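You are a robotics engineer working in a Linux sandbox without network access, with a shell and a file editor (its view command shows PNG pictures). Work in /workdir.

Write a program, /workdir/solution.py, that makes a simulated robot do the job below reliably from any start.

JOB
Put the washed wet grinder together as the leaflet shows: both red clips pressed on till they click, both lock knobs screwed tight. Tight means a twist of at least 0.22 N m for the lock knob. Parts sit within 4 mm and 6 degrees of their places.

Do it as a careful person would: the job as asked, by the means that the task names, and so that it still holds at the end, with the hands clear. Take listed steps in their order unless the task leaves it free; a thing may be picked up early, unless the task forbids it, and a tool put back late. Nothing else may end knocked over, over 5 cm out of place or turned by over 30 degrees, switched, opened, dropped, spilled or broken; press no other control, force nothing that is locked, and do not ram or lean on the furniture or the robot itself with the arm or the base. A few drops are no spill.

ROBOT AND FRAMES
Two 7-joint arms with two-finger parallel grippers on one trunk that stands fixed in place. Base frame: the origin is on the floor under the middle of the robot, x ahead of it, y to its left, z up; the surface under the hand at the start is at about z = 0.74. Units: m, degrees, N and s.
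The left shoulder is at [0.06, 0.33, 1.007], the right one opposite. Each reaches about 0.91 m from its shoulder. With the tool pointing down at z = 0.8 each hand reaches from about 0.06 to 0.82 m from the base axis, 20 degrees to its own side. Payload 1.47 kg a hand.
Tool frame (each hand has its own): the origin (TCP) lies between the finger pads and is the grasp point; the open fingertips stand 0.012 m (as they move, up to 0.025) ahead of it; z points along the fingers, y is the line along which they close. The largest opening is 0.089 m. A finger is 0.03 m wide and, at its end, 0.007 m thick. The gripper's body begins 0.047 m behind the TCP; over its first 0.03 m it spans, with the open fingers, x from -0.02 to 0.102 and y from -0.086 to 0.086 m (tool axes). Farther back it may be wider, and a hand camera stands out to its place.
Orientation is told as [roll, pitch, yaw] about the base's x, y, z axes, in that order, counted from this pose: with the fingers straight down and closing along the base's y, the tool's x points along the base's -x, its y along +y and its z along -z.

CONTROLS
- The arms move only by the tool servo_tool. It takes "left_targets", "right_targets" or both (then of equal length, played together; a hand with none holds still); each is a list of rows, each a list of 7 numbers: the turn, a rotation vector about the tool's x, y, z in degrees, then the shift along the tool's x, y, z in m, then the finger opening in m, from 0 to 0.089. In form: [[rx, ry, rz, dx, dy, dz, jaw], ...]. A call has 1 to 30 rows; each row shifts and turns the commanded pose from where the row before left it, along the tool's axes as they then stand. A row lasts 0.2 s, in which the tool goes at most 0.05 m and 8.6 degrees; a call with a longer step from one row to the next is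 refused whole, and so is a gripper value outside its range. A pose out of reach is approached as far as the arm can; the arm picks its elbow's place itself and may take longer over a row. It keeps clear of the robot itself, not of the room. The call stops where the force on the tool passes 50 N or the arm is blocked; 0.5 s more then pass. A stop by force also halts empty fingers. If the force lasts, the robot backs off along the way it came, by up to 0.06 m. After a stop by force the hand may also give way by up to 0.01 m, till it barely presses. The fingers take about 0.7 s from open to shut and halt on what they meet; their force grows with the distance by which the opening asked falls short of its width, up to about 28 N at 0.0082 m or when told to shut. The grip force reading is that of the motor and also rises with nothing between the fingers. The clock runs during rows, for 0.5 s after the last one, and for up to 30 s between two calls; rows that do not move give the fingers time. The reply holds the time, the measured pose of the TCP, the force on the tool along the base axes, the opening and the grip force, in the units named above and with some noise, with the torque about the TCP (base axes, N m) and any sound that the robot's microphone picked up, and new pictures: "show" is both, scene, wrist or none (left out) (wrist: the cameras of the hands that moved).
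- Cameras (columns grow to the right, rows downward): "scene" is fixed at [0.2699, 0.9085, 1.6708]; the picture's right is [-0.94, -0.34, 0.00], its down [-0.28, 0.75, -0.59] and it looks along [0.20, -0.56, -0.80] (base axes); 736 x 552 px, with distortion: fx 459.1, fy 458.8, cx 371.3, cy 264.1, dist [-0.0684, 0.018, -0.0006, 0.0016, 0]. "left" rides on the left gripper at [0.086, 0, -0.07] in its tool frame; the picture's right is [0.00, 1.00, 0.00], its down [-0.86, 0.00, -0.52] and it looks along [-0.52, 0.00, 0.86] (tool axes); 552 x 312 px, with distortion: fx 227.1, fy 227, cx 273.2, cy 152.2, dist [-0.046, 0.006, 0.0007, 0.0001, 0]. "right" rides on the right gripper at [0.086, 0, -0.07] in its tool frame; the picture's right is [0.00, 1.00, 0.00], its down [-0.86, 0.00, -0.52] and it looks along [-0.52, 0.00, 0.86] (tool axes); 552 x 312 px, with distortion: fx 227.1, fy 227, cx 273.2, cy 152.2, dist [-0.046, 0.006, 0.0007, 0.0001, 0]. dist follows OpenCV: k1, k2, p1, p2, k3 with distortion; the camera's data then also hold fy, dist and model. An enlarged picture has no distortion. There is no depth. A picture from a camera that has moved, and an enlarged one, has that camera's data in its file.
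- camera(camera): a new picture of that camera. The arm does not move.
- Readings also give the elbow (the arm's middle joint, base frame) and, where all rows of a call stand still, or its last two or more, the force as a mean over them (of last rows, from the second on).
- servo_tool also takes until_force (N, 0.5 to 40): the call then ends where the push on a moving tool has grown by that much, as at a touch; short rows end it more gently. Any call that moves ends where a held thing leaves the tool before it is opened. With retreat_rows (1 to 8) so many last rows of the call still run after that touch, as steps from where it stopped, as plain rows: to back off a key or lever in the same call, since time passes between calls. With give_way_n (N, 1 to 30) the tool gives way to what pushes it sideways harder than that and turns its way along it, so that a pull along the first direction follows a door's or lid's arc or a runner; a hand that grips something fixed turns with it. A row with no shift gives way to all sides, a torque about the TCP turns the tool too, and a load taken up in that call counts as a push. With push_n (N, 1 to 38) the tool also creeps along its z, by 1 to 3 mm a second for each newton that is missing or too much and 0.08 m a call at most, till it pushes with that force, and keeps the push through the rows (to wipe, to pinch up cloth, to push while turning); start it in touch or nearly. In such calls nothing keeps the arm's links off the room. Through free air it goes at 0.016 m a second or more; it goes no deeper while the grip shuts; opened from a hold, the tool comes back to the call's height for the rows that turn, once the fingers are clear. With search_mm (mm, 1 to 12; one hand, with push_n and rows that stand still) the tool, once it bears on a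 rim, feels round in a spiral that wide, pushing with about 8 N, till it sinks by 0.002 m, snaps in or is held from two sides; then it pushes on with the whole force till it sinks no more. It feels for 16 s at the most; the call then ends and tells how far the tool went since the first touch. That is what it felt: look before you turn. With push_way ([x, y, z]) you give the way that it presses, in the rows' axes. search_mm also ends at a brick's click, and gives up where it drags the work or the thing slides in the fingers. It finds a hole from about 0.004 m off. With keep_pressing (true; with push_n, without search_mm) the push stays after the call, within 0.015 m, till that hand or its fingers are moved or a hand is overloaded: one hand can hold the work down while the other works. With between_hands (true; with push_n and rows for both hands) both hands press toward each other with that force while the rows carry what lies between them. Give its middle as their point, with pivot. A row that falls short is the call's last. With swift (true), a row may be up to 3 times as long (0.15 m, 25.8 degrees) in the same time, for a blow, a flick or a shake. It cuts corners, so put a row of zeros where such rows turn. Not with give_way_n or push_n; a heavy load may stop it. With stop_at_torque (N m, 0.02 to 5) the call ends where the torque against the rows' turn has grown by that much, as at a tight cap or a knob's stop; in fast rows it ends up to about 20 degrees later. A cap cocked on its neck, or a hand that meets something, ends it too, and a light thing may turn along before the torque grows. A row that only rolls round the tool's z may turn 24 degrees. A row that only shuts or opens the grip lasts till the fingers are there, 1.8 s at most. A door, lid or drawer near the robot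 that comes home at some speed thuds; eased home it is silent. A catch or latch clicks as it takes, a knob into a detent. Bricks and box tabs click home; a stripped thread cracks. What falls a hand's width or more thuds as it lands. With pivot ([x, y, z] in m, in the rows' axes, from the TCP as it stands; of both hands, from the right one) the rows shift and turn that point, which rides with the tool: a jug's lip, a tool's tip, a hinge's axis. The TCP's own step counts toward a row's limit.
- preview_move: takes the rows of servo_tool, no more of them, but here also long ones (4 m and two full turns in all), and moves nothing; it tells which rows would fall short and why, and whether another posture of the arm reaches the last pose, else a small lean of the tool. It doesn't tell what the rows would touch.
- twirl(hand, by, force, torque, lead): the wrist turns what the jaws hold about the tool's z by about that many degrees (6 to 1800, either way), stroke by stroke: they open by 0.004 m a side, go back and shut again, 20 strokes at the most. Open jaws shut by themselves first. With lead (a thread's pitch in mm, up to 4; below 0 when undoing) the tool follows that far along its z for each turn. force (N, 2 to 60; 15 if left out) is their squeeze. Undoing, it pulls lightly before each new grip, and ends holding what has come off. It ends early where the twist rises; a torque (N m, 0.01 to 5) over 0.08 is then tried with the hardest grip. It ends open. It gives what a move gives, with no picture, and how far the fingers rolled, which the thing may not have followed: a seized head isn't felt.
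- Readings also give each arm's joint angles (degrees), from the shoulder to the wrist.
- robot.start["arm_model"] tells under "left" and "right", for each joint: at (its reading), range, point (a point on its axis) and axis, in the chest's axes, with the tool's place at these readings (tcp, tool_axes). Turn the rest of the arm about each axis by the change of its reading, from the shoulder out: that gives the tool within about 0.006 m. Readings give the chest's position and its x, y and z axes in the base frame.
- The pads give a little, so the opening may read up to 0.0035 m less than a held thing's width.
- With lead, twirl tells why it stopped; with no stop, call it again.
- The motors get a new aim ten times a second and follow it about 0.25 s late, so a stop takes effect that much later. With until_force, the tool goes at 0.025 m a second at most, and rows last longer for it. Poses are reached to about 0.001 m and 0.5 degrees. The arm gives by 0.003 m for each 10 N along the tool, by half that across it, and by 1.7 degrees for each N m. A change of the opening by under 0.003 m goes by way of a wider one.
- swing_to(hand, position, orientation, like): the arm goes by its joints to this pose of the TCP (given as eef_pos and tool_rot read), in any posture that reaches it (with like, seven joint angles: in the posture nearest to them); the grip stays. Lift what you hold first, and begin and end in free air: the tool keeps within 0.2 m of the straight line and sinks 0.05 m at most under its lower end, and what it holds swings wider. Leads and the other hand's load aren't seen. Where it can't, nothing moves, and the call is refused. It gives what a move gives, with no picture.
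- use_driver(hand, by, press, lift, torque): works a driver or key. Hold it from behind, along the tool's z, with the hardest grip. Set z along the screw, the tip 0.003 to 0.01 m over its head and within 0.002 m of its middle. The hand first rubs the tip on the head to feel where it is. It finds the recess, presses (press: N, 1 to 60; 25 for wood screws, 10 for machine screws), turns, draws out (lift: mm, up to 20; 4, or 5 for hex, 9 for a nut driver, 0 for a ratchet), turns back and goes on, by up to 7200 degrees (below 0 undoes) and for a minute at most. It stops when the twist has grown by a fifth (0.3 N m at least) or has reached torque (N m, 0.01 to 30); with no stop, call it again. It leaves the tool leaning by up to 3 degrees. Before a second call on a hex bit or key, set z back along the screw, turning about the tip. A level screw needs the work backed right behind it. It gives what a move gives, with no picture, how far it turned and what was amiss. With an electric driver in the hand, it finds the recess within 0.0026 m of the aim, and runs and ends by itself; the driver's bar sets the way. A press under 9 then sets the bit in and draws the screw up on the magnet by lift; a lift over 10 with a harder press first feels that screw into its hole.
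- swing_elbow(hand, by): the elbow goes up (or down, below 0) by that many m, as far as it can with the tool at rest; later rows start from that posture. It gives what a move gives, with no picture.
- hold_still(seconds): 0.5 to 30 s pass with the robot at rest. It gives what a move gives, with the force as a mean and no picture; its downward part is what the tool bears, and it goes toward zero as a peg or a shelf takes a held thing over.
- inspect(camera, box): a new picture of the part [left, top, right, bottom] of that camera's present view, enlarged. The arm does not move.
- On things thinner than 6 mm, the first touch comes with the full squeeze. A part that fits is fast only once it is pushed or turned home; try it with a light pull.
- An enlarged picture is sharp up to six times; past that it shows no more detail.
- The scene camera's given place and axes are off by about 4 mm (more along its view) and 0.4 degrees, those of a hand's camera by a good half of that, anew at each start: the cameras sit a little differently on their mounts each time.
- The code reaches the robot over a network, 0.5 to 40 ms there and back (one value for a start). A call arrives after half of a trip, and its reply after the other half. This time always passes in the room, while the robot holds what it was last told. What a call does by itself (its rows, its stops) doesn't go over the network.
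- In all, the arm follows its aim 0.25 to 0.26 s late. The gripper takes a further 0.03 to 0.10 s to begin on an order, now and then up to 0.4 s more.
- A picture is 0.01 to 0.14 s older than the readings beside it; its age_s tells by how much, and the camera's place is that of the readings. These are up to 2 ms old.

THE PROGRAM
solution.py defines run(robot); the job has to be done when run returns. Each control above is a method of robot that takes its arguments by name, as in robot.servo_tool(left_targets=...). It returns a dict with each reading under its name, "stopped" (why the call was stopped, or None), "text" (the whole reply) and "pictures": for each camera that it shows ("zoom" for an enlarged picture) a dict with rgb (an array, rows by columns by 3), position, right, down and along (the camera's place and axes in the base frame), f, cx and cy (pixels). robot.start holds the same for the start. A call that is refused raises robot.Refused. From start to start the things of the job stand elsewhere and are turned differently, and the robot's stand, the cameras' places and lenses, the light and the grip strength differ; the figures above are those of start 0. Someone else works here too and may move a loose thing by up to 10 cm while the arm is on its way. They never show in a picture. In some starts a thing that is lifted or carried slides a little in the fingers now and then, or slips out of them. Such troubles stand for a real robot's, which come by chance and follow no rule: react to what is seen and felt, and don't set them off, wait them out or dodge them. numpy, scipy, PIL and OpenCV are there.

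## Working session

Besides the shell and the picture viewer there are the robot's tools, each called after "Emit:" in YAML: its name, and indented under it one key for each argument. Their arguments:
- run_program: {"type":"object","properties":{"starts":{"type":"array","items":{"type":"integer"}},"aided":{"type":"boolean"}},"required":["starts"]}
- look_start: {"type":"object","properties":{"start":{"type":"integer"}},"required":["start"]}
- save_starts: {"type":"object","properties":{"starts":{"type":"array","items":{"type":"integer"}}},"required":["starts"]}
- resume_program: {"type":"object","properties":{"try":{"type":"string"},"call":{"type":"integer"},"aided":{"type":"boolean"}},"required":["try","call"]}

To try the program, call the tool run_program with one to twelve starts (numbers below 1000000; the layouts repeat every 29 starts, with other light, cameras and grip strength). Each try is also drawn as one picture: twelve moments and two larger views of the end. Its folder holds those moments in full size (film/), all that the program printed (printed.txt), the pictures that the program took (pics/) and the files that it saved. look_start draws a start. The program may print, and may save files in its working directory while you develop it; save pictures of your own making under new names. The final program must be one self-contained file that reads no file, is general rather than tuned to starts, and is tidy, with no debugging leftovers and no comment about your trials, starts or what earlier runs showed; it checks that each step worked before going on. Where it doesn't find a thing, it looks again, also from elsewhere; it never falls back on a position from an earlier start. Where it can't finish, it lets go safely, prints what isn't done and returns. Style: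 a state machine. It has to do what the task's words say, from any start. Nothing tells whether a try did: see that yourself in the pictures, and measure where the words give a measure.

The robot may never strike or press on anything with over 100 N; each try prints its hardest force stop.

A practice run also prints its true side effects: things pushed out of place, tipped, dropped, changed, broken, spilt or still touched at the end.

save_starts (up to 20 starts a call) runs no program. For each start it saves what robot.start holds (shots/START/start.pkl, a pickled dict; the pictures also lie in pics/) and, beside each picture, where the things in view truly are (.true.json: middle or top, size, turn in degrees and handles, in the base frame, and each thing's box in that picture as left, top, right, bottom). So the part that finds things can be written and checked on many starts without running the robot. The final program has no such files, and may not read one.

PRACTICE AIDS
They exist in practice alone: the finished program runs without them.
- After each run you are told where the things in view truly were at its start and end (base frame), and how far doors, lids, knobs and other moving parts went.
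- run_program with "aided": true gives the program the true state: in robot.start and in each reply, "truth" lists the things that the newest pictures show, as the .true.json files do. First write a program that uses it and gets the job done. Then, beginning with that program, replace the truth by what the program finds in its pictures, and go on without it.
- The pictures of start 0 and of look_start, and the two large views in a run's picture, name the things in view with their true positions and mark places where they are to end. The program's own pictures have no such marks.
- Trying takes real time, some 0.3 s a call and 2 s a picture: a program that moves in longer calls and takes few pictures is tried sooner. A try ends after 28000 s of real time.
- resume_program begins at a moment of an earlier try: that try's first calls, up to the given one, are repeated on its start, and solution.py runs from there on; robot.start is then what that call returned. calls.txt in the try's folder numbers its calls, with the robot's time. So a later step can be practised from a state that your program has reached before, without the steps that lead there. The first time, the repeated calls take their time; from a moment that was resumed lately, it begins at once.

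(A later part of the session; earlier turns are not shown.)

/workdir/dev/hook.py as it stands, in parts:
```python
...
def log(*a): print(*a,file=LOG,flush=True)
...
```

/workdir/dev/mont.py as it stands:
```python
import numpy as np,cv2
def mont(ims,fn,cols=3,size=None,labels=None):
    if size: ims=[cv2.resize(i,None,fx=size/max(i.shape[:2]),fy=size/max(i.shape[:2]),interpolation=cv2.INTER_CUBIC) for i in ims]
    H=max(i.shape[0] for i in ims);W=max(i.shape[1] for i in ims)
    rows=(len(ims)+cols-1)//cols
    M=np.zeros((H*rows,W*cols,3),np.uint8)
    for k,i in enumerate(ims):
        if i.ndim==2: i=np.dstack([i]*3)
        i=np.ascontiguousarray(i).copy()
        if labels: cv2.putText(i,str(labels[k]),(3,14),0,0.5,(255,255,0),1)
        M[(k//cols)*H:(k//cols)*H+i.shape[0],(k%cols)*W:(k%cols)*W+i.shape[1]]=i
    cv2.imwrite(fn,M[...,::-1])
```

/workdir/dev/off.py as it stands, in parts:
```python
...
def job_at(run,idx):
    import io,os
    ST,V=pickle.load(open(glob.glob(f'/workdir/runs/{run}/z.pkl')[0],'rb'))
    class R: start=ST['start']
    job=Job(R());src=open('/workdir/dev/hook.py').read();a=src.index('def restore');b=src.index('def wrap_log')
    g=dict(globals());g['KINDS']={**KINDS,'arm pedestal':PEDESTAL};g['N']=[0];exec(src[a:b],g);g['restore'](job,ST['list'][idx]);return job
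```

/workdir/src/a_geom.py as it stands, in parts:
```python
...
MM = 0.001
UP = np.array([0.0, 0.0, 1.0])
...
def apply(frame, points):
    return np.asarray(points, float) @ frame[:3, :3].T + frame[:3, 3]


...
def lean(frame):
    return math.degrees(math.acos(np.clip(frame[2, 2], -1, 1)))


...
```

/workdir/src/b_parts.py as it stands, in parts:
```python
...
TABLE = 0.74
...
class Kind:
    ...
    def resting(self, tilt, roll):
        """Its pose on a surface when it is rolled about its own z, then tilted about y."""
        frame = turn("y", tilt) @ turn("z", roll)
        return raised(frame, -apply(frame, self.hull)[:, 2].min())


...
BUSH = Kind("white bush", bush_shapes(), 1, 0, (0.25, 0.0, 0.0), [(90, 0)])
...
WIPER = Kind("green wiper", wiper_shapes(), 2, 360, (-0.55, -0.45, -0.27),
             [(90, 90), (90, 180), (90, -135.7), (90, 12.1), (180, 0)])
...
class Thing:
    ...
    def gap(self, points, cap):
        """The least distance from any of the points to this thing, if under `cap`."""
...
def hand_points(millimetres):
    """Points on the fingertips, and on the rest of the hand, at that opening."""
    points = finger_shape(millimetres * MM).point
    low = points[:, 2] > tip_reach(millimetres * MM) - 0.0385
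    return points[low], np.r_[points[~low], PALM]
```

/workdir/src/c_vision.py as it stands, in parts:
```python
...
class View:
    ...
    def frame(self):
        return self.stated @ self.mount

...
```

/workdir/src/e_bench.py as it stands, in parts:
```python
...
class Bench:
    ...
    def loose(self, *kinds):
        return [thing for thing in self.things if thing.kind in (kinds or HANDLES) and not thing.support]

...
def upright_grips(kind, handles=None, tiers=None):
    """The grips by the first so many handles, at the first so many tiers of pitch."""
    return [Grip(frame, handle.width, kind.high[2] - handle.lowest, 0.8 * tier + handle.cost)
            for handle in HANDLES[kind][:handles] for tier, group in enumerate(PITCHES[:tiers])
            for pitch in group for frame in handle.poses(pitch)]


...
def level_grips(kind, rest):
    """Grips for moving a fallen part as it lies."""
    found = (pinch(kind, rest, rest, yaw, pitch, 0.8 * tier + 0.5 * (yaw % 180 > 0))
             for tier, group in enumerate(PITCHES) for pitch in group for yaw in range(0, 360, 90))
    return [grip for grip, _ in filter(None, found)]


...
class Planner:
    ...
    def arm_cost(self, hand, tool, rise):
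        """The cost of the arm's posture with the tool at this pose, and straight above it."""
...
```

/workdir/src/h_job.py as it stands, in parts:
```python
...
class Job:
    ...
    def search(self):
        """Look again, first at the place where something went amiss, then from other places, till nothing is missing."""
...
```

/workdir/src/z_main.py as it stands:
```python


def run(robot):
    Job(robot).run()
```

View /workdir/pics/a.png

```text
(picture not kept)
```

```bash
cd /workdir; export OMP_NUM_THREADS=1 OPENBLAS_NUM_THREADS=1; cat > /tmp/g.py <<'E'
exec(open('/workdir/dev/off.py').read())
import re
def idx(run,pat):
    last=None
    for l in open(f'/workdir/runs/{run}/log.txt'):
        if l.startswith('=='): last=int(re.search(r'#(\d+)',l)[1])
        if pat in l: return last
def parts(job,tool,openings,thing):
    tips, rest = (apply(tool, np.concatenate(p)) for p in zip(*(hand_points(round(o / MM)) for o in openings)))
    tips, rest = (np.r_[p, p + 0.018 * UP] for p in (tips, rest));b=job.bench
    return np.round([b.gap(tips,[thing],0.012)/MM,b.gap(rest,[thing],0.02)/MM,(rest[:,2].min()-TABLE)/MM],1)
if __name__=='__main__':
  for run,kind in (('034_start1',WIPER),('034_start2',BUSH)):
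    i=idx(run,'no way was found');job=job_at(run,i);th=[t for t in job.bench.loose(kind)][-1];print(run,i,th.middle,len(job.bench.loose(kind)))
    tilt=lean(th.frame);roll=math.degrees(math.atan2(th.frame[2,1],-th.frame[2,0]))
    G=upright_grips(kind) if tilt<30 else level_grips(kind,kind.resting(tilt,roll))
    for g in G:
        T=th.frame@g.frame;p=parts(job,T,(g.width,g.width+.009),th)
        if p[:2].min()>-4: print(f'w{g.width/MM:.0f} z{T[:3,2].round(1)} x{T[:3,0].round(1)}',p,[round(job.planner.arm_cost(h,T,.07),1) for h in job.rig.hands])
E
python /tmp/g.py; for r in 9 19; do echo "--- $r"; grep -E "FORCED|SETBACK|tell_rest.*bush|PLAN.*(bush|arm)" runs/034_start$r/log.txt | grep -v "forced drop" | cut -c1-150 | uniq | head -20; done
```

```text
034_start1 135 [0.42463007 0.36991418 0.762     ] 1
w16 z[-0.  -0.2 -1. ] x[ 0.   1.  -0.2] [ 0.6 -1.2 74.9] [0.0, inf]
w16 z[-0.  -0.4 -0.9] x[ 0.   0.9 -0.4] [ 0.8 17.2 72.5] [0.0, inf]
w16 z[-0.  -0.6 -0.8] x[-0.  -0.8  0.6] [-0.9 -1.3 69.4] [np.float64(0.5), inf]
w16 z[-0.  -0.6 -0.8] x[ 0.   0.8 -0.6] [-0.9 20.  65.7] [0.0, inf]
w16 z[-0.  -0.7 -0.7] x[-0.  -0.7  0.7] [-0.  20.  65.2] [np.float64(0.9), inf]
w16 z[-0.  -0.7 -0.7] x[ 0.   0.7 -0.7] [-0.  20.  44.8] [0.0, inf]
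034_start2 33 [0.45132841 0.17275313 0.86505984] 1
w22 z[ 0. -0. -1.] x[ 0.8 -0.6  0. ] [  3.   -1.3 156.1] [0.0, 0.0]
w12 z[ 0. -0. -1.] x[-0.6 -0.8 -0. ] [  3.9  -1.3 157. ] [0.0, inf]
w22 z[ 0. -0. -1.] x[-0.8  0.6 -0. ] [  3.   -1.2 156.1] [inf, 0.0]
w12 z[ 0. -0. -1.] x[0.6 0.8 0. ] [  3.9  -1.3 157. ] [0.0, 0.0]
w22 z[ 0.2 -0.1 -1. ] x[ 0.8 -0.6  0.2] [  2.9  -1.3 155.3] [0.0, 0.0]
w12 z[-0.1 -0.2 -1. ] x[-0.6 -0.8  0.2] [  2.8  -1.3 155.2] [np.float64(0.0), inf]
w22 z[-0.2  0.1 -1. ] x[-0.8  0.6  0.2] [  2.9  -1.3 155.3] [inf, 0.0]
w12 z[ 0.1  0.2 -1. ] x[0.6 0.8 0.2] [  2.8  -1.1 155.2] [0.0, 0.0]
w22 z[-0.2  0.1 -1. ] x[ 0.8 -0.6 -0.2] [  2.9  -1.3 155.3] [0.0, 0.0]
w12 z[ 0.1  0.2 -1. ] x[-0.6 -0.8 -0.2] [  2.8  -1.1 155.2] [0.0, inf]
w22 z[ 0.2 -0.1 -1. ] x[-0.8  0.6 -0.2] [  2.9  -1.3 155.3] [inf, 0.0]
w12 z[-0.1 -0.2 -1. ] x[ 0.6  0.8 -0.2] [  2.8  -1.3 155.2] [0.0, np.float64(2.9)]
w22 z[ 0.3 -0.3 -0.9] x[ 0.7 -0.6  0.4] [  2.9  -1.3 153. ] [0.0, 0.0]
w12 z[-0.3 -0.3 -0.9] x[-0.6 -0.7  0.4] [  2.8  -1.3 152.9] [np.float64(0.1), inf]
w22 z[-0.3  0.3 -0.9] x[-0.7  0.6  0.4] [  2.9  -1.1 153. ] [inf, 0.0]
w12 z[ 0.3  0.3 -0.9] x[0.6 0.7 0.4] [  2.8  -1.  152.9] [0.0, 0.0]
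w22 z[-0.3  0.3 -0.9] x[ 0.7 -0.6 -0.4] [  2.9  -1.1 153. ] [0.0, 0.0]
w12 z[ 0.3  0.3 -0.9] x[-0.6 -0.7 -0.4] [  2.8  -1.1 152.9] [0.0, inf]
w22 z[ 0.3 -0.3 -0.9] x[-0.7  0.6 -0.4] [  2.9  -1.  153. ] [np.float64(0.9), 0.0]
w12 z[-0.3 -0.3 -0.9] x[ 0.6  0.7 -0.4] [  2.8  -1.3 152.9] [0.0, inf]
w22 z[ 0.4 -0.4 -0.8] x[ 0.6 -0.5  0.6] [  2.6  -1.3 149.6] [np.float64(0.1), 0.0]
w12 z[-0.4 -0.4 -0.8] x[-0.5 -0.6  0.6] [  2.5   0.7 149.5] [np.float64(0.3), inf]
w22 z[-0.4  0.4 -0.8] x[-0.6  0.5  0.6] [  2.6  -1.2 149.6] [inf, 0.0]
w12 z[ 0.4  0.4 -0.8] x[0.5 0.6 0.6] [  2.5  -1.3 149.5] [0.0, 0.0]
w22 z[-0.4  0.4 -0.8] x[ 0.6 -0.5 -0.6] [  2.6  -1.2 145.9] [0.0, 0.0]
w12 z[ 0.4  0.4 -0.8] x[-0.5 -0.6 -0.6] [  2.5  -1.  145.8] [0.0, inf]
w22 z[ 0.4 -0.4 -0.8] x[-0.6  0.5 -0.6] [  2.6  -1.1 145.9] [np.float64(0.3), 0.0]
w12 z[-0.4 -0.4 -0.8] x[ 0.5  0.6 -0.6] [  2.5  -0.4 145.8] [0.0, inf]
w22 z[ 0.5 -0.4 -0.7] x[ 0.6 -0.5  0.7] [  2.6  -1.3 145.4] [np.float64(1.8), 0.0]
w12 z[-0.4 -0.5 -0.7] x[-0.5 -0.6  0.7] [  2.5  -0.8 145.4] [np.float64(0.5), inf]
w22 z[-0.5  0.4 -0.7] x[-0.6  0.5  0.7] [  2.6  -2.8 145.4] [inf, 12.2]
w12 z[ 0.4  0.5 -0.7] x[0.5 0.6 0.7] [  2.5  -1.3 145.4] [np.float64(0.1), 0.8]
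w22 z[-0.5  0.4 -0.7] x[ 0.6 -0.5 -0.7] [  2.6  -2.8 124.9] [12.3, 12.2]
w12 z[ 0.4  0.5 -0.7] x[-0.5 -0.6 -0.7] [  2.5  -1.3 124.9] [np.float64(0.0), inf]
w22 z[ 0.5 -0.4 -0.7] x[-0.6  0.5 -0.7] [  2.6  -1.3 124.9] [np.float64(1.8), 0.0]
w12 z[-0.4 -0.5 -0.7] x[ 0.5  0.6 -0.7] [  2.5  -1.3 124.9] [0.0, inf]
--- 9
FORCED DROP black coupler row 2 [269.6 68.0 167.4]
 PLAN 2s white bush right cost 5.9 pitch 12  from [220.0 250.8 -0.0] h1.3 l0.0 to [450.3 229.0 114.1] h15.0 l0.0
!! SETBACK there is no way to the white bush
 tell_rest 1.3s white bush views 3 0.89 [220.1 250.8 -0.0] h-5.1 l0.0 z[-0.0 -0.0 1.0] up[0.0 0.0 1.0] true [220.0 252.0 0.0] h109.0 l0.0 tilt0
 PLAN 2s white bush right cost 7.1 pitch 0  from [220.1 250.8 -0.0] h-5.1 l0.0 to [450.3 229.0 114.1] h-0.0 l0.0
FORCED DROP green wiper row 10 [534.1 464.9 229.2]
!! SETBACK stopped in row 19 (left hand): the held thing left the tool; the commanded pose is now the measured one
FORCED DROP green wiper row 8 [529.3 303.4 280.4]
 PLAN 0s lock arm left cost 0.1 pitch 0  from [460.4 -97.1 0.0] h-22.8 l0.0 to [450.4 229.0 222.1] h-90.0 l0.0
FORCED DROP lock arm row 10 [514.1 11.5 323.4]
 PLAN 0s lock arm right cost 1.8 pitch 0  from [522.5 -280.9 0.0] h73.1 l0.0 to [450.4 229.0 222.1] h-90.0 l0.0
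!! SETBACK the lock arm wasn't found
 PLAN 0s lock arm right cost 1.8 pitch 0  from [530.8 -282.8 0.0] h75.7 l0.0 to [450.4 229.0 222.1] h-90.0 l0.0
 PLAN 0s lock arm right cost 1.8 pitch 0  from [520.9 -275.4 0.0] h72.6 l0.0 to [450.4 229.0 222.1] h-90.0 l0.0
FORCED DROP lock knob row 7 [480.6 -89.1 246.2]
--- 19
 PLAN 3s white bush left cost 4.5 pitch 0  from [282.9 84.7 -0.0] h2.4 l0.0 to [450.5 229.1 114.2] h75.0 l0.0
FORCED DROP white bush row 6 [308.6 97.5 221.6]
 tell_rest 1.5s white bush views 2 0.96 [316.8 95.6 1.7] h-174.8 l0.0 z[-0.0 -0.0 1.0] up[-0.0 -0.0 1.0] true [316.0 96.0 0.0] h66.0 l0.0 tilt180
 PLAN 8s white bush right cost 9.7 pitch 24  from [316.8 95.6 1.7] h-174.8 l0.0 to [450.5 229.1 114.2] h180.0 l0.0
!! SETBACK there is no way to the white bush
 tell_rest 1.3s white bush views 2 0.80 [316.5 95.5 1.7] h-174.5 l0.0 z[-0.0 -0.0 1.0] up[-0.0 -0.0 1.0] true [316.0 96.0 0.0] h66.0 l0.0 tilt180
 PLAN 7s white bush left cost 9.6 pitch 24  from [316.5 95.5 1.7] h-174.5 l0.0 to [450.5 229.1 114.2] h-165.0 l0.0
!! SETBACK there is no way to the white bush
 tell_rest 2.7s white bush views 4 0.82 [316.7 95.8 1.7] h-173.9 l0.0 z[-0.0 -0.0 1.0] up[-0.0 -0.0 1.0] true [316.0 96.0 0.0] h66.0 l0.0 tilt180
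 PLAN 6s white bush left cost 12.8 pitch 24  from [316.7 95.8 1.7] h-173.9 l0.0 to [450.5 229.1 114.2] h-165.0 l0.0
!! SETBACK there is no way to the white bush
 tell_rest 1.1s white bush views 2 0.85 [316.0 95.7 -0.0] h-0.4 l0.0 z[-0.0 -0.0 1.0] up[0.0 0.0 1.0] true [316.0 96.0 0.0] h66.0 l0.0 tilt180
 PLAN 7s white bush right cost 11.5 pitch 24  from [316.0 95.7 -0.0] h-0.4 l0.0 to [450.5 229.1 114.2] h-0.0 l0.0
FORCED DROP roller cradle row 5 [331.9 -78.4 329.9]
FORCED DROP red clip row 4 [302.1 52.3 235.5]
FORCED DROP green wiper row 13 [540.1 302.7 278.2]
FORCED DROP green wiper row 5 [422.4 539.4 178.6]
 PLAN 0s lock arm left cost 0.2 pitch 0  from [492.3 -123.1 0.0] h-3.8 l0.0 to [450.5 229.1 222.2] h-90.0 l0.0
```

```bash
cd /workdir && ls && wc -l src/* && grep -n "def sweep_edges" -A45 src/c_vision.py
```

```text
dev
log.txt
pics
runs
shots
solution.py
src
src_old1
src_old2
src_old3
src_old4
src_old5
src_old6
src_old7
src_old8
start0
   202 src/a_geom.py
   261 src/b_parts.py
   390 src/c_vision.py
   316 src/d_arm.py
   535 src/e_bench.py
    30 src/f_steps.py
   335 src/g_eyes.py
   461 src/h_job.py
     4 src/z_main.py
  2534 total
205:def sweep_edges(masks, shape, frames, offsets, step, whole=True):
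206-    """For each frame, the offset at which the shape's edges agree best with the pictures: (score, frame), best first.
207-
208-    `masks` holds the views, each with the pixels to leave out."""
209-    scores = np.zeros((len(frames), len(offsets)))
210-    for view, covered in masks.items():
211-        field = view.edge_field(step / view.pixel_size(frames[0][:3, 3])) * (1 - covered)[..., None]
212-        shifts = np.ascontiguousarray((offsets @ view.frame[:3, :3]).T[..., None], np.float32)
213-        for frame, row in zip(frames, scores):
214-            match = Match(view, shape, frame, whole=whole)
215-            match.index = match.index[np.linspace(0, len(match.index) - 1, 40).astype(int)]
216-            match.move(frame)
217-            local = np.ascontiguousarray(apply(inverse(view.frame), match.points).T[:, None], np.float32)
218-            row += match.likeness(field, *view.pixels(*(local + shifts))) / len(masks)
219-    found = [(float(row.max()), shift(*offsets[row.argmax()]) @ frame) for frame, row in zip(frames, scores)]
220-    return sorted(found, key=lambda item: -item[0])
221-
222-
223-def fit_coarsely(shape, frame, views, unsure):
224-    """Shift the shape and the camera's mount so that they account for where each view shows the shape."""
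225-    rows, seen = [], []
226-    for view in views:
227-        found = sweep_edges({view: view.silhouette(view.screens)}, shape, [frame], grid(0.021, 1.5 * MM).reshape(-1, 3),
228-                            1.5 * MM, whole=False)[0][1]
229-        ray = view.frame[:3, 2]
230-        rows.append((np.eye(3) - np.outer(ray, UP) / ray[2])[:2] @ np.c_[np.eye(3)[:, :2], -view.frame[:3, :2]])
231-        seen.append(found[:2, 3] - frame[:2, 3])
232-    rows, seen = np.concatenate(rows), np.concatenate(seen)
233-    weight = np.ones(len(seen))
234-    for _ in range(8):
235-        prior = np.diag((MM / np.r_[unsure[:2], 4 * MM, 4 * MM]) ** 2)
236-        state = np.linalg.solve(rows.T @ (rows * weight[:, None]) + prior, rows.T @ (weight * seen))
237-        weight = 1 / (1 + ((rows @ state - seen) / (1.5 * MM)) ** 2)
238-    views[0].mount[:] = views[0].mount @ shift(*state[2:])
239-    return shift(*state[:2]) @ frame
240-
241-
242-def tints(colours):
243-    logs = np.log(np.asarray(colours, np.float32) + 8)
244-    return np.stack([logs.mean(-1), logs[..., 0] - logs[..., 1], logs[..., 2] - logs[..., 1]], -1)
245-
246-
247-def tint_at(kind, foot, screens):
248-    """A part's colour against what it rests on at that point."""
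249-    under = [shape for shape, frame in screens if shape.holds(apply(inverse(frame), [foot - 4 * MM * UP]))[0]]
250-    return kind.tint - next((other.tint for other in LARGE if other.bulk in under), 0.0)
```

```bash
cd /workdir && cat dev/build.py && cat dev/sub.py && cat dev/off.py && cat /tmp/g.py
```

```text
"""build.py [--aided] [--resume RUN IDX] [--stop EXPR] [--extra FILE]"""
import sys,glob,pickle,base64,zlib,os
a=sys.argv[1:]
src=''.join(open(f).read() for f in sorted(glob.glob('/workdir/src/[a-y]_*.py')))
if '--final' in a:
    open('/workdir/solution.py','w').write(src+open('/workdir/src/z_main.py').read());sys.exit()
lay={}
if '--aided' in a:
    if not os.path.exists('/workdir/dev/layouts.pkl'):
        exec(open('/workdir/dev/off.py').read())
        pickle.dump({n:[(t.kind.name,t.frame.round(4).tolist()) for t in load(n)[1]] for n in range(15)},open('/workdir/dev/layouts.pkl','wb'))
    lay=pickle.load(open('/workdir/dev/layouts.pkl','rb'))
res=''
if '--resume' in a:
    run,idx=a[a.index('--resume')+1:][:2]
    ST,V=pickle.load(open(glob.glob(f'/workdir/runs/{run}/z.pkl')[0],'rb'));S=ST['list'][int(idx)]
    res=base64.b64encode(zlib.compress(pickle.dumps((ST['start'],S)))).decode();print('resume at call',S['n'],S['state'])
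stop='lambda job,name:'+a[a.index('--stop')+1] if '--stop' in a else 'None'
extra=open(a[a.index('--extra')+1]).read() if '--extra' in a else ''
open('/workdir/solution.py','w').write(src+open('/workdir/dev/hook.py').read()+f'\nLAYOUTS={lay!r}\nRESUME={res!r}\nSTOP={stop}\n'+extra)
A,B,C,D,E,F,G,H=[__import__('glob').glob(f'/workdir/src/{k}_*.py')[0] for k in 'abcdefgh']
def sub(p,a,b):
    s=open(p).read();assert s.count(a)==1,(p,a,s.count(a));open(p,'w').write(s.replace(a,b))
def cut(p,a,b,new):
    s=open(p).read();i=s.index(a);k=s.index(b,i) if b else len(s);open(p,'w').write(s[:i]+new+s[k:])
import sys,glob,pickle,time; sys.path.insert(0,'/workdir/dev')
for f in sorted(glob.glob('/workdir/src/[a-y]_*.py')): exec(compile(open(f).read(),f,'exec'))
from mont import mont
np.set_printoptions(suppress=True,linewidth=200)
class Fake:
    def __init__(s,n): s.start=pickle.load(open(f'/workdir/shots/{n}/start.pkl','rb'))
KINDS={k.name:k for k in (BASE,LEAFLET,COUPLER,DRUM,BUSH,CRADLE,STONE,CLIP,WIPER,LID,ARM,KNOB)}
def truth_frame(t):
    off={'grinder base':(0.047,0),'green wiper':(0.005,0.012),'lock arm':(0.0875,0),'leaflet':(0,0.0965)}.get(t['name'],(0,0))
    return shift(*t['centre'][:2],TABLE)@turn('z',t['yaw'])@shift(-off[0],-off[1])
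def load(n):
    d=glob.glob(f'/workdir/runs/01[123]_start{n}/z.pkl')[0]
    S,T,log=pickle.load(open(d,'rb'))
    mounts={'left':np.eye(4),'right':np.eye(4)};V=[]
    for tag,side,pic,tool,w in S:
        v=View(pic,mounts[side]);v.tool=tool;v.screens=[(finger_shape(w,1.2),tool)];v.tag=tag;v.side=side;V.append(v)
    things=[Thing(KINDS[t['name']],truth_frame(t)) for t in T]
    if n==9: things=[t for t in things if not(t.kind is CRADLE and t.frame[0,3]>0.28)]
    return V,things,log
def draw(v,items,scale=1,screens=(),gamma=0.8):
    im=cv2.resize(v.rgb,None,fx=scale,fy=scale,interpolation=cv2.INTER_CUBIC)
    im=np.clip((im/255.)**gamma*255,0,255).astype(np.uint8)
    for shape,frame in items:
        m=Match(v,shape,frame,screens)
        for p in m.pixels: cv2.circle(im,tuple(np.round(((p+0.5)*scale-0.5)*16).astype(int).tolist()),10,(0,255,0),-1,cv2.LINE_AA,4)
    return im
def load_cal(n):
    V,things,log=load(n);M=pickle.load(open('/workdir/dev/mounts.pkl','rb'))[n]
    for v in V:
        if v.side=='left': v.mount[:]=M[0]
        elif n not in (9,10,12): v.mount[:]=M[1]
    return [v for v in V if v.tag=='survey'],things
def run_data(run):
    ST,V=pickle.load(open(glob.glob(f'/workdir/runs/{run}/z.pkl')[0],'rb'));out={}
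    for d in V:
        pic=dict(d['pic']);pic['rgb']=cv2.imdecode(pic['rgb'],1);v=View(pic,d['mount']);v.tool=v.stated@inverse(CAMERA);v.screens=[(finger_shape(d['width'],1.2),v.tool)];v.truth=d['truth'];v.side=d['side'];v.grip=d['width'];out[d['n']]=v
    return ST,out
def things_of(S):
    out=[]
    for name,d,*_ in S['things']:
        t=Thing({**KINDS,'arm pedestal':PEDESTAL}[name],None);t.__dict__.update(d);out.append(t)
    for t,e in zip(out,S['things']):
        if len(e)>2 and e[2] is not None: t.support=out[e[2]]
    return out
def save(ims,name='a',cols=2):
    h=max(i.shape[0] for i in ims);w=max(i.shape[1] for i in ims)
    ims=[cv2.copyMakeBorder(i,0,h-i.shape[0],0,w-i.shape[1],0) for i in ims]
    while len(ims)%cols: ims.append(np.zeros_like(ims[0]))
    cv2.imwrite(f'/workdir/pics/{name}.png',np.vstack([np.hstack(ims[i:i+cols]) for i in range(0,len(ims),cols)])[...,::-1])
def job_at(run,idx):
    import io,os
    ST,V=pickle.load(open(glob.glob(f'/workdir/runs/{run}/z.pkl')[0],'rb'))
    class R: start=ST['start']
    job=Job(R());src=open('/workdir/dev/hook.py').read();a=src.index('def restore');b=src.index('def wrap_log')
    g=dict(globals());g['KINDS']={**KINDS,'arm pedestal':PEDESTAL};g['N']=[0];exec(src[a:b],g);g['restore'](job,ST['list'][idx]);return job
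exec(open('/workdir/dev/off.py').read())
import re
def idx(run,pat):
    last=None
    for l in open(f'/workdir/runs/{run}/log.txt'):
        if l.startswith('=='): last=int(re.search(r'#(\d+)',l)[1])
        if pat in l: return last
def parts(job,tool,openings,thing):
    tips, rest = (apply(tool, np.concatenate(p)) for p in zip(*(hand_points(round(o / MM)) for o in openings)))
    tips, rest = (np.r_[p, p + 0.018 * UP] for p in (tips, rest));b=job.bench
    return np.round([b.gap(tips,[thing],0.012)/MM,b.gap(rest,[thing],0.02)/MM,(rest[:,2].min()-TABLE)/MM],1)
if __name__=='__main__':
  for run,kind in (('034_start1',WIPER),('034_start2',BUSH)):
    i=idx(run,'no way was found');job=job_at(run,i);th=[t for t in job.bench.loose(kind)][-1];print(run,i,th.middle,len(job.bench.loose(kind)))
    tilt=lean(th.frame);roll=math.degrees(math.atan2(th.frame[2,1],-th.frame[2,0]))
    G=upright_grips(kind) if tilt<30 else level_grips(kind,kind.resting(tilt,roll))
    for g in G:
        T=th.frame@g.frame;p=parts(job,T,(g.width,g.width+.009),th)
        if p[:2].min()>-4: print(f'w{g.width/MM:.0f} z{T[:3,2].round(1)} x{T[:3,0].round(1)}',p,[round(job.planner.arm_cost(h,T,.07),1) for h in job.rig.hands])
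```

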